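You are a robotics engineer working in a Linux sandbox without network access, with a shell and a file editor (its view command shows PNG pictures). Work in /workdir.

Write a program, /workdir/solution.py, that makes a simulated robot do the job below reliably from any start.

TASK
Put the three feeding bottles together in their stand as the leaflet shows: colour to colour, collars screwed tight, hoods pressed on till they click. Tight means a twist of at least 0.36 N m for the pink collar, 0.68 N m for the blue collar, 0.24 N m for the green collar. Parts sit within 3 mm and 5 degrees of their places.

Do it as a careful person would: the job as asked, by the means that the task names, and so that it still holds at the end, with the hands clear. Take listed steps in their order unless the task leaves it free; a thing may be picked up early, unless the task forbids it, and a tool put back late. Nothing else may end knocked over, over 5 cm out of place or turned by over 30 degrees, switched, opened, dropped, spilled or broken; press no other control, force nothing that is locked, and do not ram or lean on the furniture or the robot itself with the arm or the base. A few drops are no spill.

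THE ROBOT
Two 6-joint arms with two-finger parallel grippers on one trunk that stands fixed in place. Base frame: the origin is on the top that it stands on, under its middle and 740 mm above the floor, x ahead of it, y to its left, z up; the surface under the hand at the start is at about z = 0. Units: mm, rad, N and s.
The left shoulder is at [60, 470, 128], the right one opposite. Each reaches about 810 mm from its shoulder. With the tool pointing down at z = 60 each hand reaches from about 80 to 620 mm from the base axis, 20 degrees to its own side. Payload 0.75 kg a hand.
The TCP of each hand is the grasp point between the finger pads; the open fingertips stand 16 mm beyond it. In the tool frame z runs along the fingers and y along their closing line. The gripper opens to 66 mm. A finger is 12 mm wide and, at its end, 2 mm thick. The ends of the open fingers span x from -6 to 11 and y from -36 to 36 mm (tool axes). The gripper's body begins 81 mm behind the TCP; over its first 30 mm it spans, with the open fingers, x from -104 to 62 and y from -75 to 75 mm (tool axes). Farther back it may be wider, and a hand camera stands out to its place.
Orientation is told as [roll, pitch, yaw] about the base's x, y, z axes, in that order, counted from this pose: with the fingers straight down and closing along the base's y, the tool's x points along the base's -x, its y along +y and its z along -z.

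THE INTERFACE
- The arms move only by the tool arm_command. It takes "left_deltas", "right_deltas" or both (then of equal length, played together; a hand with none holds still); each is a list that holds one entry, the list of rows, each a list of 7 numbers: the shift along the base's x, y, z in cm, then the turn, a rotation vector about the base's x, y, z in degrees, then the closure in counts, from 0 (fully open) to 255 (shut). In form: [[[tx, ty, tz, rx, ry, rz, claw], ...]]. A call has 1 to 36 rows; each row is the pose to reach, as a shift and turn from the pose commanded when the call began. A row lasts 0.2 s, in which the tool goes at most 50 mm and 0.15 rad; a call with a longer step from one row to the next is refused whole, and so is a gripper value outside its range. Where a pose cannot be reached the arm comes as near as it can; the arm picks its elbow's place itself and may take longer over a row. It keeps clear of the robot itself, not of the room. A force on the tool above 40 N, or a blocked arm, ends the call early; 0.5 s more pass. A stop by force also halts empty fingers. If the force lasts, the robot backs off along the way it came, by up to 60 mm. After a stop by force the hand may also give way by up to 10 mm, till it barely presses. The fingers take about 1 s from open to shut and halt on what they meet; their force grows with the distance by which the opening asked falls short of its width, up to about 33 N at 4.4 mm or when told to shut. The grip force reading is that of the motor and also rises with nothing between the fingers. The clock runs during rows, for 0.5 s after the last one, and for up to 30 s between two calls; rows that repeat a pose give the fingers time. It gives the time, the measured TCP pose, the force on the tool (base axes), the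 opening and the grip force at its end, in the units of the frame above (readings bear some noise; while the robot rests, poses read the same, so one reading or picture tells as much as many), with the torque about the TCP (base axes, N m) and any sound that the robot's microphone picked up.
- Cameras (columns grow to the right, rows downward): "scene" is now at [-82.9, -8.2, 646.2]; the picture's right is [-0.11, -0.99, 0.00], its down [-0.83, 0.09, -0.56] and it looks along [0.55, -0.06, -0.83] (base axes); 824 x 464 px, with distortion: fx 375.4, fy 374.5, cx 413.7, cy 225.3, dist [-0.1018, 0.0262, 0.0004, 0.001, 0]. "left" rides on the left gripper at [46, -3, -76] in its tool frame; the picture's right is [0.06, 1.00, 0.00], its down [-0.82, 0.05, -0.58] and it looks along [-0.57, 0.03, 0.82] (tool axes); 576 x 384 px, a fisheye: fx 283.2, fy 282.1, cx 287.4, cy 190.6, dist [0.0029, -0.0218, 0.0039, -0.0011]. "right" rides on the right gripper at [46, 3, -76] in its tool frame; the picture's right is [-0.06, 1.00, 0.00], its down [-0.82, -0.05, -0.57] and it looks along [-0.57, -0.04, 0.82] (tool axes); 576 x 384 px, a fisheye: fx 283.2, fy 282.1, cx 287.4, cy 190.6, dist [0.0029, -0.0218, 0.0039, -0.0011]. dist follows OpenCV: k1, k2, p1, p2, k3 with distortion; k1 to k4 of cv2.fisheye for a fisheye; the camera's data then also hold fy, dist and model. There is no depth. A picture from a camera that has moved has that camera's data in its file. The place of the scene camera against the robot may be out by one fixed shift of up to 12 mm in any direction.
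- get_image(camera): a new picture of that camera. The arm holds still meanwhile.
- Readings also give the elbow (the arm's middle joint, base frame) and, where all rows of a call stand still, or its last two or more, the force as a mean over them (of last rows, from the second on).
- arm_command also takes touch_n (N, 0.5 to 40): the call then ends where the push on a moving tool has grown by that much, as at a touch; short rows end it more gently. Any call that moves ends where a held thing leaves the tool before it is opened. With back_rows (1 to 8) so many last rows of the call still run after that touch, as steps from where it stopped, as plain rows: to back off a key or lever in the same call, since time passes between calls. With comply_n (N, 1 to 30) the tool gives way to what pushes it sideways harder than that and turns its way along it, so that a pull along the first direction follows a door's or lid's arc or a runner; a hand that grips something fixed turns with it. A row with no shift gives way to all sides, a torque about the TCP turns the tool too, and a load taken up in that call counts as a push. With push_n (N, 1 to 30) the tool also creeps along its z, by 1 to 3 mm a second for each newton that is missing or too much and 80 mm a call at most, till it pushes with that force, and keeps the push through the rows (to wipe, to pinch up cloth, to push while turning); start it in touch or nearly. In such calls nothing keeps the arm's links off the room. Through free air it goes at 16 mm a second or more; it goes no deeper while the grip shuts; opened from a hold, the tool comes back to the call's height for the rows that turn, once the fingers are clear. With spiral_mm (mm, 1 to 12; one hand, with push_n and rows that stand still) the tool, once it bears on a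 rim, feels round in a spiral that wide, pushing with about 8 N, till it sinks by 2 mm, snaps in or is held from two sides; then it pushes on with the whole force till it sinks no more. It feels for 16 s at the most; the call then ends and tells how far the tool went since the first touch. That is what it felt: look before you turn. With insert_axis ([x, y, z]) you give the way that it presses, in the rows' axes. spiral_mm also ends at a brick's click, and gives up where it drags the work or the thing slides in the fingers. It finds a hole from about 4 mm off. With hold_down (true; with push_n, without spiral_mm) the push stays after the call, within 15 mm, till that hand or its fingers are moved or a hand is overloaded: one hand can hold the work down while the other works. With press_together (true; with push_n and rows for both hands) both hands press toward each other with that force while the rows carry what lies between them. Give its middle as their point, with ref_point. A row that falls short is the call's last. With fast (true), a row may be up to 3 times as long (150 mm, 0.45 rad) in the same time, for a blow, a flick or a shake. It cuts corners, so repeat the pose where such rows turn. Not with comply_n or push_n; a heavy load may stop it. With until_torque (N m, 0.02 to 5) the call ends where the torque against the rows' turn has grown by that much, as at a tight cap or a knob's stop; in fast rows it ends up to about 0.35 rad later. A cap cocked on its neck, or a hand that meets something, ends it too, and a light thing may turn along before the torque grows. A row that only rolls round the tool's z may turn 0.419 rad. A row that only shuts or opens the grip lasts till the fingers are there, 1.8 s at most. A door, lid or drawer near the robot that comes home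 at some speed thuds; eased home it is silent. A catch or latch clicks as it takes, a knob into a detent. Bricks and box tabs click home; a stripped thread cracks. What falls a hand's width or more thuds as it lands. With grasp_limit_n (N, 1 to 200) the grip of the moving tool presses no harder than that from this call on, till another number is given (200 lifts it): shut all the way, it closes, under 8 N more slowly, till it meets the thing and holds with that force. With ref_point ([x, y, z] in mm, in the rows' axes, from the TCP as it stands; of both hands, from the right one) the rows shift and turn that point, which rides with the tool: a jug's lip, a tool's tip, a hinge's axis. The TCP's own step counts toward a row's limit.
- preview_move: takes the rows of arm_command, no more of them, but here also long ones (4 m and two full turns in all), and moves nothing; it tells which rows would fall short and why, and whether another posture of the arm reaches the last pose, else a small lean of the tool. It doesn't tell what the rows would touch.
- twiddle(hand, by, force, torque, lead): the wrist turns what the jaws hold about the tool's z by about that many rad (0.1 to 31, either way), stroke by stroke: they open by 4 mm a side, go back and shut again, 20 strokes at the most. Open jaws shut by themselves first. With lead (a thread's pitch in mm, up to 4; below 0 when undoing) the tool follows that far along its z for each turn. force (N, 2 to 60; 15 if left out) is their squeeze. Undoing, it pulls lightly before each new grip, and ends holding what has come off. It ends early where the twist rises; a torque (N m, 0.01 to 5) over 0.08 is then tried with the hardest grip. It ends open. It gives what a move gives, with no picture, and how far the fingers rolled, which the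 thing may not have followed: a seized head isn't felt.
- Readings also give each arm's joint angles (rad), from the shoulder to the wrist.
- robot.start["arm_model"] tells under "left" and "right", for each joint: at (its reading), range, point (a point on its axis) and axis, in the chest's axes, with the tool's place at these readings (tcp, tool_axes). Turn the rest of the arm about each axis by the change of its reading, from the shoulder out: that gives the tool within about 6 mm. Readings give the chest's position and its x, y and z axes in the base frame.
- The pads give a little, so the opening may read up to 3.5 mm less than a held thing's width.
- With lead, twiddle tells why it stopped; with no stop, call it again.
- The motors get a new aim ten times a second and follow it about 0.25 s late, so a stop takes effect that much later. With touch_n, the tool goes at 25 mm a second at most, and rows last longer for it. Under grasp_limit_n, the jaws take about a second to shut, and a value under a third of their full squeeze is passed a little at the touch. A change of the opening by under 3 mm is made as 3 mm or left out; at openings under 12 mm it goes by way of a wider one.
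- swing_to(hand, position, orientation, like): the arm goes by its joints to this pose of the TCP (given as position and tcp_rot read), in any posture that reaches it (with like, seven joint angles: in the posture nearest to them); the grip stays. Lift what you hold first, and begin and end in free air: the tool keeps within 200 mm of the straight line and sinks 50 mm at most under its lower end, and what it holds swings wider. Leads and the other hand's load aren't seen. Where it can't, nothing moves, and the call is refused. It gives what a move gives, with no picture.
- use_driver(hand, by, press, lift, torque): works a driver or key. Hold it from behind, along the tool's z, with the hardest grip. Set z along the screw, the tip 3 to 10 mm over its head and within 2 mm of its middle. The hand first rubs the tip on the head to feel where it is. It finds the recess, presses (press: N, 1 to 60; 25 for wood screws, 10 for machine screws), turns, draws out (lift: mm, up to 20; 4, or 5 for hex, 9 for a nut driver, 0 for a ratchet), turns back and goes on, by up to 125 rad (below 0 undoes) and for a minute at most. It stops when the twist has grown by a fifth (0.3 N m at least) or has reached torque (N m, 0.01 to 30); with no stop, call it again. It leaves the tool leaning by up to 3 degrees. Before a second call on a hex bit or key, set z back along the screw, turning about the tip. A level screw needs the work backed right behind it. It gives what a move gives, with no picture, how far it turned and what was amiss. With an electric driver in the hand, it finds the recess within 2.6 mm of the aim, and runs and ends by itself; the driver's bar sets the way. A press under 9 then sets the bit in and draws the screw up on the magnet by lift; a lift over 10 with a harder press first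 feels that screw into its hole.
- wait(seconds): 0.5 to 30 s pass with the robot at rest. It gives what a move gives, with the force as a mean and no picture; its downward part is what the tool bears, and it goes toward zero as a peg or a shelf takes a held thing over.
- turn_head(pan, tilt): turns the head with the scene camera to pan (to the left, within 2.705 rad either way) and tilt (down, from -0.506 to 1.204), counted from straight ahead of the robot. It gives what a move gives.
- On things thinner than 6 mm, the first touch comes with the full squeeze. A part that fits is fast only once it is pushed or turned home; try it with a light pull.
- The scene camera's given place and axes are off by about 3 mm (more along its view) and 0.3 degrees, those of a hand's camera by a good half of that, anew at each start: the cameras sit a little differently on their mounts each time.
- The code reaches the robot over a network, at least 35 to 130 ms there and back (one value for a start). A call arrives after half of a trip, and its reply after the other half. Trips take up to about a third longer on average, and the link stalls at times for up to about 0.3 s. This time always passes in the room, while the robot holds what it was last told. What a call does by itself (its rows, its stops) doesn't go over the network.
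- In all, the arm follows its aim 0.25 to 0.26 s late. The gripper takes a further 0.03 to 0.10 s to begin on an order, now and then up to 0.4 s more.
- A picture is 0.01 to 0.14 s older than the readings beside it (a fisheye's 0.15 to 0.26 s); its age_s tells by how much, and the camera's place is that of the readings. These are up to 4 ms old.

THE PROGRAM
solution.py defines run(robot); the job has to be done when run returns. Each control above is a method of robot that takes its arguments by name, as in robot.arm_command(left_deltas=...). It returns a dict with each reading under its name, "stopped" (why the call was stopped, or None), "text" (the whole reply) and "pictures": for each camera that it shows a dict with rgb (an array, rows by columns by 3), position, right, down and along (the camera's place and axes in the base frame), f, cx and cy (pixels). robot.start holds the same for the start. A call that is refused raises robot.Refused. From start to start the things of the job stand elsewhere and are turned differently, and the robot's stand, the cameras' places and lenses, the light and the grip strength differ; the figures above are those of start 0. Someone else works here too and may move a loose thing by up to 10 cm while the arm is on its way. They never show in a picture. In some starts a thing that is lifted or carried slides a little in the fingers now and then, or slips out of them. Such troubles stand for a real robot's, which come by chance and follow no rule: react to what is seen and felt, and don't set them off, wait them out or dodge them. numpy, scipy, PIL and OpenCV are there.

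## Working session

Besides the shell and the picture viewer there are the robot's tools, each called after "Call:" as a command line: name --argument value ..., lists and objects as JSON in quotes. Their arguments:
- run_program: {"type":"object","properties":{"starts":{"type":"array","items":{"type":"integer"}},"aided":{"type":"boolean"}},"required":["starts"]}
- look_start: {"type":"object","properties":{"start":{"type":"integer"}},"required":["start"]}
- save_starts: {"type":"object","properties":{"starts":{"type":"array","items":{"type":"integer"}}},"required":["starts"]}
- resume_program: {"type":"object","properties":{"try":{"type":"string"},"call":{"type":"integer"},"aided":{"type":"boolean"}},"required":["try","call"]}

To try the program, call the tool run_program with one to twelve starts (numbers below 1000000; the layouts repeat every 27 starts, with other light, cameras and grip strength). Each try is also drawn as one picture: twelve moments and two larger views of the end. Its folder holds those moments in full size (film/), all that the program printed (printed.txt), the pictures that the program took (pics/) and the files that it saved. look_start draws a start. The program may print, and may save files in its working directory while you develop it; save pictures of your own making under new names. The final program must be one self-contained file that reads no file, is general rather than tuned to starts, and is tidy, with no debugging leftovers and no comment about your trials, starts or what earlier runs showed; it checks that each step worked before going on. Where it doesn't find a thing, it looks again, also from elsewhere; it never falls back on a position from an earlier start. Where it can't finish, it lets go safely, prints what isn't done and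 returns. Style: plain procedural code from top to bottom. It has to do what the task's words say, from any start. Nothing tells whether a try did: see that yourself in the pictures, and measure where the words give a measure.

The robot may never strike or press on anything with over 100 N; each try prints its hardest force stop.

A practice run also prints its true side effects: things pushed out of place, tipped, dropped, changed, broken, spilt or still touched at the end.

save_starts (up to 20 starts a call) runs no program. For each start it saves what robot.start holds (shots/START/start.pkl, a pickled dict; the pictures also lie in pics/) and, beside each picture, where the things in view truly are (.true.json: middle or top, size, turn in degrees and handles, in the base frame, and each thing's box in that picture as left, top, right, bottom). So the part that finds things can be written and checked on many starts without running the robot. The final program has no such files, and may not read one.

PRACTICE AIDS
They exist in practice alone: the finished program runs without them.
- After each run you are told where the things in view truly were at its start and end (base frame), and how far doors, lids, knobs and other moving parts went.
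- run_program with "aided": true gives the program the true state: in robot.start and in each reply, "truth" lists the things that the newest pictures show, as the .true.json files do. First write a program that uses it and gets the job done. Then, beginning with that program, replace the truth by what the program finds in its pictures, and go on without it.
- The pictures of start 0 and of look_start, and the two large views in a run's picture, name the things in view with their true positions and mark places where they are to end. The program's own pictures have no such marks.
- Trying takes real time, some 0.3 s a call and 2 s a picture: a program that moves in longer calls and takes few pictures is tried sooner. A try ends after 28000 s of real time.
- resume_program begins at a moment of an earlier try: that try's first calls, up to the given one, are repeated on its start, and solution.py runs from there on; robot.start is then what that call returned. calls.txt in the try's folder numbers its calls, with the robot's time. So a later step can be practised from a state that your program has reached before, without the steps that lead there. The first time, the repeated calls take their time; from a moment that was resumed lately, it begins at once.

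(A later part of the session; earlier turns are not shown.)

Call:
run_program --starts '[0,1,2,3,4,5,6,7,8,9]' --aided true

```text
start 0: the program ran to its end; ended at 382 s after 287 calls; force stops 0; side effects: none; picture: runs/020_start0/film.png
truly, at the start (base frame, mm): bottle stand middle [467.0, -20.0, 24.0], turned 90.0 degrees; pink feeding bottle middle [398.0, 300.0, 71.0], turned 147.0 degrees; latex teat middle [522.0, -268.0, 31.0], turned 8.0 degrees; blue feeding bottle middle [378.0, -466.0, 27.0], turned 174.0 degrees; latex teat middle [666.0, -169.0, 27.0], turned -10.0 degrees; green feeding bottle middle [442.0, -228.0, 71.0], turned -77.0 degrees; latex teat middle [665.0, -15.0, 27.0], turned 117.0 degrees; pink collar middle [461.0, 182.0, 20.0], turned -168.0 degrees; pink hood middle [613.0, -355.0, 32.0], turned 48.0 degrees; blue collar middle [629.0, 285.0, 20.0], turned 0.0 degrees; blue hood middle [492.0, 346.0, 29.0], turned 138.0 degrees; green collar middle [359.0, -78.0, 20.0], turned 104.0 degrees; green hood middle [373.0, 184.0, 32.0], turned 49.0 degrees; bottle leaflet middle [198.0, -30.0, 133.0], turned 93.0 degrees; bottle mat middle [502.0, -20.0, 4.0], turned 90.0 degrees; orange t-shirt middle [313.0, 508.0, 32.0], its own corners (two of the hem, then the upper outer ends) [[317.0, 429.0, 1.0], [309.0, 501.0, 1.0], [411.0, 557.0, 1.0], [236.0, 453.0, 1.0]], the middle of its top edge [336.0, 592.0, 5.0], 20% lying open
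truly, at the end (base frame, mm): bottle stand middle [451.0, 58.0, 23.0], turned 179.0 degrees; pink feeding bottle middle [628.0, 42.0, 35.0], turned 6.0 degrees; latex teat middle [522.0, 42.0, 63.0], turned 21.0 degrees; blue feeding bottle middle [437.0, 55.0, 85.0], turned 11.0 degrees; latex teat middle [531.0, 57.0, 44.0], turned 112.0 degrees; green feeding bottle middle [366.0, 60.0, 79.0], turned -9.0 degrees; latex teat middle [670.0, -14.0, 26.0], turned 116.0 degrees; pink collar middle [461.0, 182.0, 20.0], turned -168.0 degrees; pink hood middle [613.0, -355.0, 32.0], turned 48.0 degrees; blue collar middle [629.0, 285.0, 20.0], turned 0.0 degrees; blue hood middle [492.0, 346.0, 29.0], turned 138.0 degrees; green collar middle [359.0, -78.0, 20.0], turned 104.0 degrees; green hood middle [373.0, 184.0, 32.0], turned 49.0 degrees; bottle mat middle [502.0, -20.0, 4.0], turned 90.0 degrees; orange t-shirt middle [313.0, 508.0, 32.0], its own corners (two of the hem, then the upper outer ends) [[317.0, 429.0, 1.0], [309.0, 501.0, 1.0], [411.0, 557.0, 1.0], [236.0, 453.0, 1.0]], the middle of its top edge [336.0, 592.0, 5.0], 20% lying open; bottle leaflet middle [190.0, -28.0, 133.0], turned 92.0 degrees
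CRASH Refused: row 1 steps farther than a row can; nothing moved
setbacks 8 undone 9

start 1: the program ran to its end; ended at 801 s after 534 calls; force stops 0; side effects: none; picture: runs/020_start1/film.png
truly, at the start (base frame, mm): bottle stand middle [475.0, -26.0, 24.0], turned 91.0 degrees; pink feeding bottle middle [414.0, 263.0, 71.0], turned 91.0 degrees; latex teat middle [614.0, -263.0, 31.0], turned 91.0 degrees; blue feeding bottle middle [407.0, -334.0, 71.0], turned 141.0 degrees; latex teat middle [621.0, -200.0, 31.0], turned -45.0 degrees; green feeding bottle middle [457.0, -214.0, 71.0], turned -133.0 degrees; latex teat middle [388.0, -49.0, 31.0], turned -163.0 degrees; pink collar middle [623.0, 65.0, 20.0], turned -42.0 degrees; pink hood middle [565.0, -389.0, 30.0], turned -21.0 degrees; blue collar middle [590.0, 234.0, 20.0], turned -14.0 degrees; blue hood middle [499.0, 294.0, 32.0], turned 37.0 degrees; green collar middle [659.0, -62.0, 20.0], turned -101.0 degrees; green hood middle [434.0, 154.0, 32.0], turned -75.0 degrees; bottle leaflet middle [195.0, -86.0, 133.0], turned 95.0 degrees; bottle mat middle [510.0, -25.0, 4.0], turned 91.0 degrees
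truly, at the end (base frame, mm): bottle stand middle [462.0, -64.0, 24.0], turned -170.0 degrees; pink feeding bottle middle [546.0, -50.0, 81.0], turned 67.0 degrees; latex teat middle [613.0, -265.0, 31.0], turned 91.0 degrees; blue feeding bottle middle [462.0, -65.0, 81.0], turned 131.0 degrees; green feeding bottle middle [377.0, -79.0, 81.0], turned -137.0 degrees; pink collar middle [546.0, -50.0, 141.0], turned -162.0 degrees; pink hood middle [546.0, -50.0, 170.0], turned -34.0 degrees; blue collar middle [462.0, -65.0, 141.0], turned 176.0 degrees; blue hood middle [462.0, -65.0, 170.0], turned 88.0 degrees; green collar middle [658.0, -64.0, 20.0], turned -101.0 degrees; green hood middle [433.0, 153.0, 32.0], turned -75.0 degrees; orange t-shirt middle [313.0, 508.0, 32.0], its own corners (two of the hem, then the upper outer ends) [[317.0, 429.0, 1.0], [309.0, 501.0, 1.0], [411.0, 557.0, 1.0], [236.0, 453.0, 1.0]], the middle of its top edge [336.0, 592.0, 5.0], 20% lying open; bottle leaflet middle [195.0, -86.0, 133.0], turned 95.0 degrees
setbacks 4 undone 3

start 2: the program ran to its end; ended at 992 s after 575 calls; force stops 0; side effects: none; picture: runs/020_start2/film.png
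truly, at the start (base frame, mm): bottle stand middle [467.0, -20.0, 24.0], turned 90.0 degrees; pink feeding bottle middle [410.0, 426.0, 27.0], turned -7.0 degrees; latex teat middle [339.0, -292.0, 27.0], turned -146.0 degrees; blue feeding bottle middle [519.0, -469.0, 27.0], turned -1.0 degrees; latex teat middle [666.0, -71.0, 27.0], turned 53.0 degrees; green feeding bottle middle [468.0, -196.0, 71.0], turned -4.0 degrees; latex teat middle [356.0, 87.0, 31.0], turned 85.0 degrees; pink collar middle [365.0, -5.0, 20.0], turned 76.0 degrees; pink hood middle [515.0, -286.0, 32.0], turned 93.0 degrees; blue collar middle [623.0, 316.0, 20.0], turned 52.0 degrees; blue hood middle [509.0, 297.0, 32.0], turned 128.0 degrees; green collar middle [559.0, -208.0, 20.0], turned -82.0 degrees; green hood middle [452.0, 198.0, 32.0], turned 97.0 degrees; bottle leaflet middle [201.0, 72.0, 133.0], turned 92.0 degrees; bottle mat middle [502.0, -20.0, 4.0], turned 90.0 degrees; orange t-shirt middle [313.0, 508.0, 32.0], its own corners (two of the hem, then the upper outer ends) [[317.0, 429.0, 1.0], [309.0, 501.0, 1.0], [411.0, 557.0, 1.0], [236.0, 453.0, 1.0]], the middle of its top edge [336.0, 592.0, 5.0], 20% lying open
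truly, at the end (base frame, mm): bottle stand middle [451.0, -90.0, 24.0], turned -161.0 degrees; pink feeding bottle middle [410.0, 426.0, 27.0], turned -7.0 degrees; latex teat middle [450.0, -90.0, 160.0], turned 67.0 degrees; blue feeding bottle middle [450.0, -91.0, 81.0], turned 62.0 degrees; latex teat middle [666.0, -72.0, 27.0], turned 53.0 degrees; green feeding bottle middle [371.0, -120.0, 81.0], turned -2.0 degrees; pink collar middle [365.0, -6.0, 20.0], turned 76.0 degrees; pink hood middle [515.0, -287.0, 32.0], turned 93.0 degrees; blue collar middle [450.0, -91.0, 141.0], turned -51.0 degrees; blue hood middle [446.0, -73.0, 170.0], turned -170.0 degrees; green collar middle [371.0, -120.0, 141.0], turned -167.0 degrees; green hood middle [371.0, -120.0, 170.0], turned 149.0 degrees; orange t-shirt middle [313.0, 508.0, 32.0], its own corners (two of the hem, then the upper outer ends) [[317.0, 429.0, 1.0], [309.0, 501.0, 1.0], [411.0, 557.0, 1.0], [236.0, 453.0, 1.0]], the middle of its top edge [336.0, 592.0, 5.0], 20% lying open; bottle leaflet middle [201.0, 72.0, 133.0], turned 92.0 degrees
setbacks 6 undone 5

start 3: the program ran to its end; ended at 1372 s after 975 calls; force stops 1, the hardest at 40 N; side effects: fb hood pink is still touched; fb hood blue is still touched; bottle set leaflet is still touched; picture: runs/020_start3/film.png
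truly, at the start (base frame, mm): bottle stand middle [467.0, -20.0, 24.0], turned 90.0 degrees; pink feeding bottle middle [412.0, 270.0, 71.0], turned 90.0 degrees; latex teat middle [602.0, -260.0, 31.0], turned 90.0 degrees; blue feeding bottle middle [424.0, -463.0, 27.0], turned 2.0 degrees; latex teat middle [638.0, 101.0, 31.0], turned 106.0 degrees; green feeding bottle middle [392.0, -240.0, 71.0], turned -97.0 degrees; latex teat middle [374.0, 96.0, 31.0], turned 11.0 degrees; pink collar middle [378.0, 169.0, 20.0], turned 156.0 degrees; pink hood middle [539.0, -392.0, 29.0], turned -53.0 degrees; blue collar middle [640.0, 237.0, 20.0], turned -160.0 degrees; blue hood middle [482.0, 313.0, 32.0], turned 88.0 degrees; green collar middle [526.0, -239.0, 20.0], turned -94.0 degrees; green hood middle [358.0, 21.0, 32.0], turned -27.0 degrees; bottle leaflet middle [196.0, -7.0, 133.0], turned 90.0 degrees; bottle mat middle [502.0, -20.0, 4.0], turned 90.0 degrees
truly, at the end (base frame, mm): bottle stand middle [448.0, -91.0, 24.0], turned -161.0 degrees; pink feeding bottle middle [527.0, -64.0, 80.0], turned 40.0 degrees; blue feeding bottle middle [448.0, -90.0, 81.0], turned 110.0 degrees; latex teat middle [448.0, -90.0, 160.0], turned 108.0 degrees; green feeding bottle middle [366.0, -119.0, 81.0], turned -115.0 degrees; latex teat middle [366.0, -118.0, 160.0], turned 19.0 degrees; pink collar middle [527.0, -64.0, 141.0], turned -179.0 degrees; pink hood middle [527.0, -64.0, 170.0], turned -41.0 degrees; blue collar middle [448.0, -90.0, 141.0], turned 52.0 degrees; blue hood middle [495.0, -88.0, 203.0], turned 127.0 degrees; green collar middle [366.0, -119.0, 146.0], turned -180.0 degrees; green hood middle [357.0, 20.0, 32.0], turned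 -27.0 degrees; bottle mat middle [501.0, -21.0, 4.0], turned 90.0 degrees; bottle leaflet middle [174.0, -33.0, 133.0], turned 96.0 degrees
CRASH Refused: row 1 steps farther than a row can; nothing moved
setbacks 28 undone 3

start 4: the program ran to its end; ended at 690 s after 509 calls; force stops 0; side effects: none; picture: runs/020_start4/film.png
truly, at the start (base frame, mm): bottle stand middle [467.0, -120.0, 24.0], turned 90.0 degrees; pink feeding bottle middle [444.0, 156.0, 71.0], turned -129.0 degrees; latex teat middle [602.0, -360.0, 31.0], turned 90.0 degrees; blue feeding bottle middle [377.0, -463.0, 71.0], turned -136.0 degrees; latex teat middle [571.0, -233.0, 31.0], turned -63.0 degrees; green feeding bottle middle [618.0, -111.0, 71.0], turned 127.0 degrees; latex teat middle [670.0, -190.0, 26.0], turned -66.0 degrees; pink collar middle [606.0, 24.0, 20.0], turned 5.0 degrees; pink hood middle [494.0, -418.0, 32.0], turned -124.0 degrees; blue collar middle [659.0, 175.0, 18.0], turned -71.0 degrees; blue hood middle [543.0, 228.0, 32.0], turned -2.0 degrees; green collar middle [359.0, -222.0, 20.0], turned 66.0 degrees; green hood middle [367.0, -43.0, 32.0], turned 100.0 degrees; bottle leaflet middle [194.0, -102.0, 133.0], turned 92.0 degrees; bottle mat middle [502.0, -120.0, 4.0], turned 90.0 degrees; orange t-shirt middle [313.0, 408.0, 32.0], its own corners (two of the hem, then the upper outer ends) [[317.0, 329.0, 1.0], [309.0, 401.0, 1.0], [411.0, 457.0, 1.0], [236.0, 353.0, 1.0]], the middle of its top edge [336.0, 492.0, 5.0], 20% lying open
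truly, at the end (base frame, mm): bottle stand middle [451.0, 60.0, 24.0], turned 171.0 degrees; pink feeding bottle middle [536.0, 45.0, 81.0], turned 169.0 degrees; latex teat middle [517.0, 258.0, 13.0], turned -17.0 degrees; blue feeding bottle middle [425.0, -2.0, 35.0], turned -99.0 degrees; latex teat middle [313.0, 0.0, 13.0], turned -94.0 degrees; green feeding bottle middle [366.0, 75.0, 81.0], turned 165.0 degrees; latex teat middle [496.0, 69.0, 31.0], turned -137.0 degrees; pink collar middle [407.0, -325.0, 20.0], turned -122.0 degrees; pink hood middle [494.0, -418.0, 32.0], turned -124.0 degrees; blue collar middle [660.0, 175.0, 18.0], turned -71.0 degrees; blue hood middle [444.0, -152.0, 32.0], turned -13.0 degrees; green collar middle [359.0, -222.0, 20.0], turned 66.0 degrees; green hood middle [362.0, -59.0, 32.0], turned 102.0 degrees; orange t-shirt middle [313.0, 408.0, 32.0], its own corners (two of the hem, then the upper outer ends) [[317.0, 329.0, 1.0], [309.0, 401.0, 1.0], [411.0, 457.0, 1.0], [236.0, 353.0, 1.0]], the middle of its top edge [336.0, 492.0, 5.0], 20% lying open; bottle leaflet middle [194.0, -102.0, 133.0], turned 92.0 degrees; bottle mat middle [502.0, -120.0, 4.0], turned 90.0 degrees
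setbacks 16 undone 9

start 5: the program ran to its end; ended at 1058 s after 677 calls; force stops 0; side effects: none; picture: runs/020_start5/film.png
truly, at the start (base frame, mm): bottle stand middle [477.0, -137.0, 24.0], turned -20.0 degrees; pink feeding bottle middle [448.0, 296.0, 63.0], turned -70.0 degrees; latex teat middle [602.0, -360.0, 31.0], turned 90.0 degrees; blue feeding bottle middle [506.0, -388.0, 71.0], turned -79.0 degrees; latex teat middle [578.0, -268.0, 31.0], turned 19.0 degrees; green feeding bottle middle [362.0, -285.0, 71.0], turned 139.0 degrees; latex teat middle [576.0, -4.0, 31.0], turned 128.0 degrees; pink collar middle [669.0, -102.0, 16.0], turned -128.0 degrees; pink hood middle [566.0, -530.0, 24.0], turned -11.0 degrees; blue collar middle [397.0, 124.0, 20.0], turned -127.0 degrees; blue hood middle [507.0, 170.0, 32.0], turned 90.0 degrees; green collar middle [668.0, -217.0, 17.0], turned -99.0 degrees; green hood middle [363.0, 35.0, 32.0], turned 52.0 degrees; bottle leaflet middle [201.0, -130.0, 133.0], turned 89.0 degrees; bottle mat middle [502.0, -120.0, 4.0], turned 90.0 degrees; orange t-shirt middle [313.0, 408.0, 32.0], its own corners (two of the hem, then the upper outer ends) [[317.0, 329.0, 1.0], [309.0, 401.0, 1.0], [411.0, 457.0, 1.0], [236.0, 353.0, 1.0]], the middle of its top edge [336.0, 492.0, 5.0], 20% lying open
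truly, at the end (base frame, mm): bottle stand middle [447.0, -86.0, 23.0], turned 178.0 degrees; pink feeding bottle middle [533.0, -88.0, 80.0], turned -117.0 degrees; blue feeding bottle middle [448.0, -86.0, 80.0], turned -83.0 degrees; green feeding bottle middle [360.0, -83.0, 79.0], turned 143.0 degrees; pink collar middle [532.0, -88.0, 141.0], turned -138.0 degrees; pink hood middle [532.0, -88.0, 170.0], turned 166.0 degrees; blue collar middle [447.0, -86.0, 140.0], turned 175.0 degrees; blue hood middle [447.0, -86.0, 169.0], turned 116.0 degrees; green collar middle [360.0, -83.0, 139.0], turned -159.0 degrees; green hood middle [360.0, -83.0, 168.0], turned 73.0 degrees; orange t-shirt middle [313.0, 408.0, 32.0], its own corners (two of the hem, then the upper outer ends) [[317.0, 329.0, 1.0], [309.0, 401.0, 1.0], [411.0, 457.0, 1.0], [236.0, 353.0, 1.0]], the middle of its top edge [336.0, 492.0, 5.0], 20% lying open; bottle leaflet middle [201.0, -129.0, 133.0], turned 89.0 degrees; bottle mat middle [501.0, -121.0, 4.0], turned 90.0 degrees
setbacks 3 undone 0

start 6: the program ran to its end; ended at 577 s after 381 calls; force stops 0; side effects: none; picture: runs/020_start6/film.png
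truly, at the start (base frame, mm): bottle stand middle [467.0, -20.0, 24.0], turned 89.0 degrees; pink feeding bottle middle [415.0, 270.0, 71.0], turned 89.0 degrees; latex teat middle [599.0, -262.0, 31.0], turned 89.0 degrees; blue feeding bottle middle [609.0, -337.0, 71.0], turned -145.0 degrees; latex teat middle [361.0, -177.0, 31.0], turned -31.0 degrees; green feeding bottle middle [465.0, -235.0, 71.0], turned -95.0 degrees; latex teat middle [667.0, 158.0, 27.0], turned 81.0 degrees; pink collar middle [367.0, 79.0, 20.0], turned 155.0 degrees; pink hood middle [374.0, -384.0, 30.0], turned -3.0 degrees; blue collar middle [597.0, 278.0, 20.0], turned -108.0 degrees; blue hood middle [401.0, 356.0, 28.0], turned -115.0 degrees; green collar middle [363.0, -64.0, 20.0], turned -107.0 degrees; green hood middle [448.0, 182.0, 32.0], turned 8.0 degrees; bottle leaflet middle [205.0, -54.0, 133.0], turned 87.0 degrees; bottle mat middle [502.0, -21.0, 4.0], turned 89.0 degrees; orange t-shirt middle [313.0, 508.0, 32.0], its own corners (two of the hem, then the upper outer ends) [[317.0, 429.0, 1.0], [309.0, 501.0, 1.0], [411.0, 557.0, 1.0], [236.0, 453.0, 1.0]], the middle of its top edge [336.0, 592.0, 5.0], 20% lying open
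truly, at the end (base frame, mm): bottle stand middle [451.0, 60.0, 24.0], turned 170.0 degrees; pink feeding bottle middle [536.0, 46.0, 81.0], turned 25.0 degrees; latex teat middle [599.0, -261.0, 31.0], turned 89.0 degrees; blue feeding bottle middle [451.0, 61.0, 81.0], turned -91.0 degrees; green feeding bottle middle [366.0, 75.0, 81.0], turned -36.0 degrees; latex teat middle [451.0, 61.0, 160.0], turned -16.0 degrees; pink collar middle [536.0, 46.0, 141.0], turned 17.0 degrees; pink hood middle [536.0, 46.0, 170.0], turned 153.0 degrees; blue collar middle [597.0, 279.0, 20.0], turned -108.0 degrees; blue hood middle [401.0, 357.0, 28.0], turned -116.0 degrees; green collar middle [363.0, -63.0, 20.0], turned -107.0 degrees; green hood middle [448.0, 183.0, 32.0], turned 8.0 degrees; orange t-shirt middle [313.0, 508.0, 32.0], its own corners (two of the hem, then the upper outer ends) [[317.0, 429.0, 1.0], [309.0, 501.0, 1.0], [411.0, 557.0, 1.0], [236.0, 453.0, 1.0]], the middle of its top edge [336.0, 592.0, 5.0], 20% lying open; bottle leaflet middle [205.0, -54.0, 133.0], turned 87.0 degrees
setbacks 4 undone 5

start 7: the program ran to its end; ended at 385 s after 294 calls; force stops 0; side effects: none; picture: runs/020_start7/film.png
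truly, at the start (base frame, mm): bottle stand middle [467.0, -20.0, 24.0], turned 90.0 degrees; pink feeding bottle middle [412.0, 270.0, 71.0], turned 90.0 degrees; latex teat middle [510.0, -269.0, 31.0], turned -141.0 degrees; blue feeding bottle middle [379.0, -289.0, 71.0], turned 11.0 degrees; latex teat middle [623.0, -242.0, 31.0], turned 12.0 degrees; green feeding bottle middle [432.0, -195.0, 71.0], turned 166.0 degrees; latex teat middle [671.0, 164.0, 26.0], turned 62.0 degrees; pink collar middle [675.0, 81.0, 16.0], turned -53.0 degrees; pink hood middle [507.0, -378.0, 31.0], turned 179.0 degrees; blue collar middle [581.0, 291.0, 20.0], turned -9.0 degrees; blue hood middle [501.0, 304.0, 32.0], turned -109.0 degrees; green collar middle [364.0, -48.0, 20.0], turned -129.0 degrees; green hood middle [369.0, 188.0, 32.0], turned 46.0 degrees; bottle leaflet middle [197.0, -10.0, 133.0], turned 89.0 degrees; bottle mat middle [502.0, -20.0, 4.0], turned 90.0 degrees; orange t-shirt middle [313.0, 508.0, 32.0], its own corners (two of the hem, then the upper outer ends) [[317.0, 429.0, 1.0], [309.0, 501.0, 1.0], [411.0, 557.0, 1.0], [236.0, 453.0, 1.0]], the middle of its top edge [336.0, 592.0, 5.0], 20% lying open
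truly, at the end (base frame, mm): bottle stand middle [455.0, 56.0, 24.0], turned 169.0 degrees; pink feeding bottle middle [500.0, 90.0, 53.0], turned 5.0 degrees; latex teat middle [407.0, 160.0, 21.0], turned -130.0 degrees; blue feeding bottle middle [443.0, 38.0, 85.0], turned 39.0 degrees; latex teat middle [551.0, -60.0, 21.0], turned 23.0 degrees; green feeding bottle middle [372.0, 72.0, 81.0], turned -139.0 degrees; latex teat middle [431.0, 140.0, 21.0], turned -176.0 degrees; pink collar middle [675.0, 81.0, 16.0], turned -53.0 degrees; pink hood middle [507.0, -378.0, 31.0], turned 179.0 degrees; blue collar middle [581.0, 291.0, 20.0], turned -9.0 degrees; blue hood middle [501.0, 304.0, 32.0], turned -109.0 degrees; green collar middle [364.0, -48.0, 20.0], turned -129.0 degrees; green hood middle [368.0, 191.0, 32.0], turned 46.0 degrees; orange t-shirt middle [313.0, 508.0, 32.0], its own corners (two of the hem, then the upper outer ends) [[317.0, 429.0, 1.0], [309.0, 501.0, 1.0], [411.0, 557.0, 1.0], [236.0, 453.0, 1.0]], the middle of its top edge [336.0, 592.0, 5.0], 20% lying open
setbacks 10 undone 9

start 8: the program ran to its end; ended at 680 s after 512 calls; force stops 0; side effects: none; picture: runs/020_start8/film.png
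truly, at the start (base frame, mm): bottle stand middle [471.0, -71.0, 24.0], turned 89.0 degrees; pink feeding bottle middle [520.0, 375.0, 27.0], turned -9.0 degrees; latex teat middle [603.0, -313.0, 31.0], turned 89.0 degrees; blue feeding bottle middle [370.0, -372.0, 71.0], turned -31.0 degrees; latex teat middle [384.0, -168.0, 31.0], turned 5.0 degrees; green feeding bottle middle [515.0, -246.0, 71.0], turned -100.0 degrees; latex teat middle [561.0, 45.0, 31.0], turned 29.0 degrees; pink collar middle [453.0, 132.0, 20.0], turned -38.0 degrees; pink hood middle [555.0, -391.0, 32.0], turned -71.0 degrees; blue collar middle [633.0, 161.0, 20.0], turned 178.0 degrees; blue hood middle [422.0, 223.0, 32.0], turned -81.0 degrees; green collar middle [673.0, -30.0, 17.0], turned -66.0 degrees; green hood middle [371.0, -33.0, 32.0], turned -24.0 degrees; bottle leaflet middle [200.0, -38.0, 133.0], turned 96.0 degrees; bottle mat middle [506.0, -72.0, 4.0], turned 89.0 degrees; orange t-shirt middle [313.0, 458.0, 32.0], its own corners (two of the hem, then the upper outer ends) [[317.0, 379.0, 1.0], [309.0, 451.0, 1.0], [411.0, 507.0, 1.0], [236.0, 403.0, 1.0]], the middle of its top edge [336.0, 542.0, 5.0], 20% lying open
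truly, at the end (base frame, mm): bottle stand middle [471.0, -71.0, 24.0], turned 89.0 degrees; pink feeding bottle middle [469.0, -157.0, 81.0], turned 144.0 degrees; latex teat middle [469.0, -158.0, 160.0], turned 51.0 degrees; blue feeding bottle middle [471.0, -72.0, 81.0], turned 37.0 degrees; latex teat middle [401.0, -63.0, 21.0], turned 33.0 degrees; green feeding bottle middle [494.0, 21.0, 85.0], turned -66.0 degrees; latex teat middle [521.0, 42.0, 157.0], turned -2.0 degrees; pink collar middle [469.0, -157.0, 147.0], turned -175.0 degrees; pink hood middle [555.0, -391.0, 32.0], turned -71.0 degrees; blue collar middle [633.0, 161.0, 20.0], turned 178.0 degrees; blue hood middle [422.0, 223.0, 32.0], turned -81.0 degrees; green collar middle [673.0, -30.0, 17.0], turned -66.0 degrees; green hood middle [349.0, -34.0, 31.0], turned -17.0 degrees; orange t-shirt middle [313.0, 458.0, 32.0], its own corners (two of the hem, then the upper outer ends) [[317.0, 379.0, 1.0], [309.0, 451.0, 1.0], [411.0, 507.0, 1.0], [236.0, 403.0, 1.0]], the middle of its top edge [336.0, 542.0, 5.0], 20% lying open; bottle leaflet middle [200.0, -38.0, 133.0], turned 96.0 degrees
setbacks 36 undone 8

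start 9: the program ran to its end; ended at 1118 s after 790 calls; force stops 0; side effects: none; picture: runs/020_start9/film.png
truly, at the start (base frame, mm): bottle stand middle [475.0, -24.0, 24.0], turned 90.0 degrees; pink feeding bottle middle [420.0, 426.0, 27.0], turned 175.0 degrees; latex teat middle [610.0, -264.0, 31.0], turned 90.0 degrees; blue feeding bottle middle [436.0, -279.0, 71.0], turned 172.0 degrees; latex teat middle [414.0, -195.0, 31.0], turned 137.0 degrees; green feeding bottle middle [657.0, 8.0, 71.0], turned 121.0 degrees; latex teat middle [385.0, 64.0, 31.0], turned -47.0 degrees; pink collar middle [478.0, 168.0, 20.0], turned 145.0 degrees; pink hood middle [431.0, -395.0, 29.0], turned -143.0 degrees; blue collar middle [641.0, 273.0, 20.0], turned -1.0 degrees; blue hood middle [489.0, 271.0, 32.0], turned 98.0 degrees; green collar middle [682.0, -80.0, 16.0], turned -89.0 degrees; green hood middle [362.0, 169.0, 32.0], turned -178.0 degrees; bottle leaflet middle [197.0, -69.0, 133.0], turned 88.0 degrees; bottle mat middle [510.0, -24.0, 4.0], turned 90.0 degrees; orange t-shirt middle [313.0, 508.0, 32.0], its own corners (two of the hem, then the upper outer ends) [[317.0, 429.0, 1.0], [309.0, 501.0, 1.0], [411.0, 557.0, 1.0], [236.0, 453.0, 1.0]], the middle of its top edge [336.0, 592.0, 5.0], 20% lying open
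truly, at the end (base frame, mm): bottle stand middle [453.0, -47.0, 23.0], turned 6.0 degrees; pink feeding bottle middle [347.0, 24.0, 34.0], turned 133.0 degrees; latex teat middle [417.0, 92.0, 21.0], turned -65.0 degrees; blue feeding bottle middle [454.0, -47.0, 80.0], turned -160.0 degrees; green feeding bottle middle [538.0, -37.0, 80.0], turned 91.0 degrees; pink collar middle [518.0, 185.0, 20.0], turned -124.0 degrees; pink hood middle [431.0, -396.0, 29.0], turned -142.0 degrees; blue collar middle [453.0, -47.0, 140.0], turned -169.0 degrees; blue hood middle [453.0, -47.0, 169.0], turned 78.0 degrees; green collar middle [537.0, -37.0, 141.0], turned -93.0 degrees; green hood middle [537.0, -37.0, 170.0], turned -167.0 degrees; orange t-shirt middle [313.0, 508.0, 32.0], its own corners (two of the hem, then the upper outer ends) [[317.0, 429.0, 1.0], [309.0, 501.0, 1.0], [411.0, 557.0, 1.0], [236.0, 453.0, 1.0]], the middle of its top edge [336.0, 592.0, 5.0], 20% lying open; bottle leaflet middle [195.0, -78.0, 133.0], turned 88.0 degrees
setbacks 10 undone 2
```

```bash
cd /workdir; cat /tmp/fake1.txt | grep -v '^setb' | sed 's/np.float64//g' | cut -c1-110; grep -h Setback runs/020_start*/out.txt | sed 's/pink\|blue\|green//; s/left\|right//' | sort | uniq -c | sort -rn; grep -v 'follow_stand' runs/020_start0/out.txt | sed -n 18,90p | cut -c1-190
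```

```text
1 clock 757 calls 543 [(4, [(0.73)], True), (4, [(1.07)], True), (4, [(0.68)], True)] hits 0
2 clock 686 calls 511 [(0, [], False), (4, [(1.03)], True), (4, [(0.69)], True)] hits 0
3 clock 349 calls 267 [(0, [], False), (4, [(1.02)], True), (0, [], False)] hits 0
4 clock 628 calls 471 [(4, [(0.72)], True), (4, [(1.0)], True), (1, [], False)] hits 0
5 clock 737 calls 520 [(4, [(0.67)], True), (4, [(1.05)], True), (4, [(0.71)], True)] hits 0
6 clock 730 calls 522 [(4, [(0.71)], True), (4, [(1.16)], True), (4, [(0.77)], True)] hits 0
7 clock 747 calls 540 [(4, [(0.82)], True), (4, [(1.02)], True), (4, [(0.7)], True)] hits 0
8 clock 861 calls 627 [(4, [(0.76)], True), (4, [(0.98)], True), (4, [(0.82)], True)] hits 0
9 clock 750 calls 524 [(4, [(0.82)], True), (4, [(0.93)], True), (4, [(0.7)], True)] hits 0
10 clock 399 calls 318 [(0, [], False), (4, [(0.99)], True), (2, [], False)] hits 0
11 clock 468 calls 369 [(2, [], False), (1, [], False), (4, [(0.76)], True)] hits 0
12 clock 735 calls 519 [(4, [(0.77)], True), (4, [(1.04)], True), (4, [(0.8)], True)] hits 0
13 clock 626 calls 468 [(4, [(0.77)], True), (4, [(1.06)], True), (1, [], False)] hits 0
14 clock 802 calls 637 [(4, [(0.75)], True), (1, [], False), (4, [(0.77)], True)] hits 0
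15 clock 809 calls 582 [(4, [(0.74)], True), (4, [(1.11)], True), (4, [(0.76)], True)] hits 0
16 clock 758 calls 550 [(4, [(0.7)], True), (4, [(1.04)], True), (4, [(0.92)], True)] hits 0
17 clock 714 calls 557 [(4, [(0.73)], True), (4, [(1.05)], True), (1, [], False)] hits 0
18 clock 733 calls 511 [(4, [(0.76)], True), (4, [(1.06)], True), (4, [(0.71)], True)] hits 0
19 clock 774 calls 553 [(4, [(0.83)], True), (4, [(0.99)], True), (4, [(0.72)], True)] hits 0
20 clock 608 calls 463 [(4, [(0.76)], True), (4, [(1.06)], True), (1, [], False)] hits 0
21 clock 786 calls 581 [(4, [(0.71)], True), (4, [(1.1)], True), (4, [(0.83)], True)] hits 0
22 clock 767 calls 541 [(4, [(0.69)], True), (4, [(1.02)], True), (4, [(0.8)], True)] hits 0
23 clock 797 calls 578 [(4, [(0.78)], True), (4, [(1.09)], True), (4, [(0.71)], True)] hits 0
24 clock 852 calls 615 [(4, [(0.86)], True), (4, [(1.05)], True), (4, [(0.72)], True)] hits 0
25 clock 740 calls 525 [(4, [(0.82)], True), (4, [(1.08)], True), (4, [(0.75)], True)] hits 0
26 clock 789 calls 576 [(4, [(0.72)], True), (4, [(1.05)], True), (4, [(0.67)], True)] hits 0
     28 Setback: the  hand didn't get hold of the teat
     15 Setback: the  hood isn't as expected
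     14 Setback: the latex teat isn't as expected
     14 Setback: no room to screw the  collar
     14 Setback: can't bring the hood to its place
     10 Setback: the latex teat doesn't sit 
      7 Setback: the  hand didn't get hold of the bottle
      4 Setback: the  hood doesn't go into its seat
      3 Setback: the latex teat doesn't go into its seat
      3 Setback: the  hand didn't get hold of the collar
      2 Setback: the  collar isn't as expected
      2 Setback: the  collar doesn't go into its seat
      2 Setback: can't bring the collar to its place
      1 Setback: the stand isn't where it was
      1 Setback: the stand has been moved
      1 Setback: the  hood hasn't clicked
      1 Setback: the  hand didn't get hold of the hood
      1 Setback: row 6 steps farther than a row can; nothing moved
      1 Setback: can't bring the teat to its place
      1 <run_path>.Setback: the  hood doesn't go into its seat
      1     raise Setback(f"the {name_of(part)} doesn't go into its seat")
            <latex teat [ 521.3 -266.9    8.2] 0°> err [-0.5  1.1  0.2] true z 31 tilt 0 yaw 8 (cpu 12)
  32    34  best_stand_place -> <green ring [365.0  60.0  18.0] 0°> <blue ring [450.0  60.0  18.0] 0°> <pink ring [535.0  60.0  18.0] 1°> 
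  32    34  carry_stand  <green ring [365.0  60.0  18.0] 0°> <blue ring [450.0  60.0  18.0] 0°> <pink ring [535.0  60.0  18.0] 1°>
  38    59   settle -> [ 1.2 -0.3  1.8] F [-7.0  7.3  0.1] w 22.4 
  39    60   close_on -> left ring F [-6.7  8.0  0.0] w 4.5 
  50    72  transfer  <pink bottle [393.1 300.9   7.8] 0°> <pink bottle [533.2  57.4  17.7] 0° in pink>
  50    72   pick_up  left <pink bottle [393.1 300.9   7.8] 0°> axes(tilt 30 head 0)
  54    77    refit -> <pink bottle [393.2 300.7   7.9] 0°> err [-4.7  0.8 -0.6] true z 71 tilt 0 yaw 147 sup 0.98 
  56    80    settle -> [ 0.4 -0.2  0.1] F [1.2 0.2 1.2] w 65.9 
  57    82    close_on -> left bottle F [-0.7  0.4  2.6] w 52.1 
  59    84    check_hold -> <pink bottle [393.0 298.0  60.8] 0°> err [-6.0  1.2  1.3] true z 122 tilt 0 yaw 146 in tool [45.1  1.9 80.5] [-28.4  -1.5 -49.8] sup 0.88 w 52.1 
  59    84   put_down  left <pink bottle [533.2  57.4  17.7] 0° in pink>
  63    87    check_hold -> <pink bottle [533.0  56.2  67.4] 0°> err [-3.1  1.9  0.9] true z 129 tilt 1 yaw 85 in tool [44.3  2.4 81.1] [-28.1  -1.7 -49.9] sup 1.04 w 52.1 
  66    92     settle -> [1.6 0.2 1.9] F [ 8.2 -5.7  0.0] w 52.1 
  67    93     lower -> 6.56 (aim 15) off [-1.6  2.8] F [-4.4  3.2 -0.7] w 52.1 
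  68    94     lower -> 1.93 (aim -1) off [-0.4  0.8] F [-2.4  1.8 12.0] w 52.1 
  68    94    insert -> True 
  73    98    check_seated -> <pink bottle [532.6  58.1  17.5] 0° in pink> err [-2.4  2.1  0.0] true z 80 tilt 1 yaw 85 sup 0.93 
  73    98  transfer  <blue bottle [ 384.0 -403.7   28.5] 91°> <blue bottle [446.6  59.5  17.7] 0° in blue>
  74   102   pick_up  right <blue bottle [ 384.0 -403.7   28.5] 91°> axes(tilt 49 head -94)
  78   108    refit -> <blue bottle [ 384.5 -404.7   26.4] 90°> err [ 1.8 -1.0 -0.1] true z 27 tilt 90 yaw 174 sup 0.99 
  80   111    settle -> [-0.3 -0.3  0.0] F [-0.7  0.7  2.0] w 65.9 
  81   113    close_on -> right bottle F [0.6 0.2 1.8] w 52.5 
  83   115    check_hold -> <blue bottle [ 385.6 -405.7   80.1] 90°> err [ 1.7 -2.0  0.5] true z 80 tilt 90 yaw 174 in tool [62.9  0.1 68.2] [-40.1  -0.5 -40.9] sup 1.04 w 52.5 
  83   115   put_down  right <blue bottle [446.6  59.5  17.7] 0° in blue>
  87   121    search -> missing [('teat', 'latex')] 
  87   121    check_hold -> <blue bottle [445.5  57.6  68.8] 1°> err [-3.9  0.0  1.3] true z 130 tilt 1 yaw 8 in tool [61.8  0.9 68.2] [-39.9  -0.2 -41.1] sup 1.05 w 52.5 
  90   126     settle -> [ 0.8 -0.2 -0.9] F [-4.5 -6.1 -2.1] w 52.5 
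  91   128     lower -> 13.02 (aim 15) off [ 1.0 -0.8] F [1.2 1.6 2.0] w 52.5 
  92   129     lower -> 1.70 (aim -1) off [1.8 0.8] F [-0.4 -1.8  8.9] w 52.5 
  92   129    insert -> True 
  97   133    check_seated -> <blue bottle [446.5  59.5  17.3] 0° in blue> err [-4.5  0.5 -0.2] true z 80 tilt 1 yaw 6 sup 0.91 
  97   133  look_around 
 101   137   search -> missing [] 
 101   137  look_around -> missing []
            <pink hood [ 613.9 -353.9    7.4] 0°> err [ 0.8  1.2 -0.3] true z 32 tilt 0 yaw 48
            <pink collar [457.0 183.0   8.1] 0°> err [-4.0  1.0 -0.4] true z 20 tilt 0 yaw -168
            <pink ring [532.6  58.0  17.3] 0°> err [-3.4  0.5  0.3]
            <pink bottle [532.6  58.0  17.3] 0° in pink> err [-2.5  2.0 -0.2] true z 80 tilt 1 yaw 85
            <blue collar [624.7 287.7   8.1] 0°> err [-4.2  2.7 -0.4] true z 20 tilt 0 yaw 0
            <blue hood [486.5 342.0   5.0] 12°> err [-5.6  1.1 -0.3] true z 29 tilt 12 yaw 138
            <blue ring [446.5  59.5  17.3] 1°> err [-4.5  0.5  0.3]
            <blue bottle [446.5  59.5  17.3] 0° in blue> err [-4.5  0.5 -0.2] true z 80 tilt 1 yaw 6
            <green hood [368.4 184.5   7.6] 0°> err [-4.4  0.5 -0.2] true z 32 tilt 0 yaw 49
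            <green ring [362.0  60.8  16.8] 0°> err [-4.0  0.3 -0.2]
            <green collar [356.5 -78.0   8.0] 0°> err [-2.6  0.0 -0.5] true z 20 tilt 0 yaw 104
            <latex teat [652.0 -12.4   6.7] 27°> err [-2.4  2.6  0.2] true z 27 tilt 27 yaw 117
            <green bottle [ 441.3 -227.8    8.1] 0°> err [-0.9  0.4 -0.4] true z 71 tilt 0 yaw -77
            <latex teat [ 521.3 -266.9    8.2] 0°> err [-0.5  1.1  0.2] true z 31 tilt 0 yaw 8
            <latex teat [ 656.9 -166.9    5.7] 22°> err [-0.5  2.0  0.1] true z 27 tilt 23 yaw -10 
 101   137  transfer  <green bottle [ 441.3 -227.8    8.1] 0°> <green bottle [362.0  60.8  16.8] 0° in green>
 101   137   pick_up  right <green bottle [ 441.3 -227.8    8.1] 0°> axes(tilt 30 head -0)
 105   142    refit -> <green bottle [ 441.0 -227.3    8.2] 0°> err [-1.0  0.8 -0.3] true z 71 tilt 0 yaw -77 sup 0.94 
 107   146    settle -> [0.3 0.6 1.0] F [-3.0 -0.7 -1.2] w 65.5 
 108   147    close_on -> right bottle F [-0.4 -0.7  0.0] w 52.5 
 110   149    check_hold -> <green bottle [ 439.1 -226.7   62.0] 0°> err [-1.5  1.1  1.5] true z 123 tilt 1 yaw -78 in tool [42.5  0.1 82.0] [-27.1   0.3 -50.5] sup 1.00 w 52.5 
 110   149   put_down  right <green bottle [362.0  60.8  16.8] 0° in green>
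 114   153    search -> missing [('teat', 'latex')] 
 114   153    check_hold -> <green bottle [361.3  59.8  66.8] 0°> err [-3.6 -0.8  1.3] true z 128 tilt 1 yaw -9 in tool [42.6  0.1 82.1] [-27.1   0.4 -50.5] sup 1.04 w 52.4 
 117   157     settle -> [-1.2  1.8  0.0] F [-3.9 -6.4 -2.9] w 52.4 
 118   159     lower -> 11.92 (aim 15) off [ 0.6 -1.9] F [0.8 0.3 1.3] w 52.4 
 119   160     lower -> 1.66 (aim -1) off [ 1.5 -1.0] F [ 1.1  0.4 11.7] w 52.4 
 119   160    insert -> True 
 124   164    check_seated -> <green bottle [361.7  60.0  16.6] 0° in green> err [-4.3  0.0  0.1] true z 79 tilt 1 yaw -9 sup 0.85 
 124   164  look_around 
 128   168   search -> missing [] 
 128   168  look_around -> missing []
            <pink hood [ 613.9 -353.9    7.4] 0°> err [ 0.8  1.2 -0.3] true z 32 tilt 0 yaw 48
            <pink collar [457.0 183.0   8.1] 0°> err [-4.0  1.0 -0.4] true z 20 tilt 0 yaw -168
            <pink ring [532.3  58.5  17.5] 1°> err [-3.7  2.0  0.5]
            <pink bottle [532.3  58.5  17.5] 0° in pink> err [-2.9  2.4  0.0] true z 80 tilt 1 yaw 85
            <blue collar [624.7 287.7   8.1] 0°> err [-4.2  2.7 -0.4] true z 20 tilt 0 yaw 0
            <blue hood [486.5 342.0   5.0] 12°> err [-5.6  1.1 -0.3] true z 29 tilt 12 yaw 138
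```

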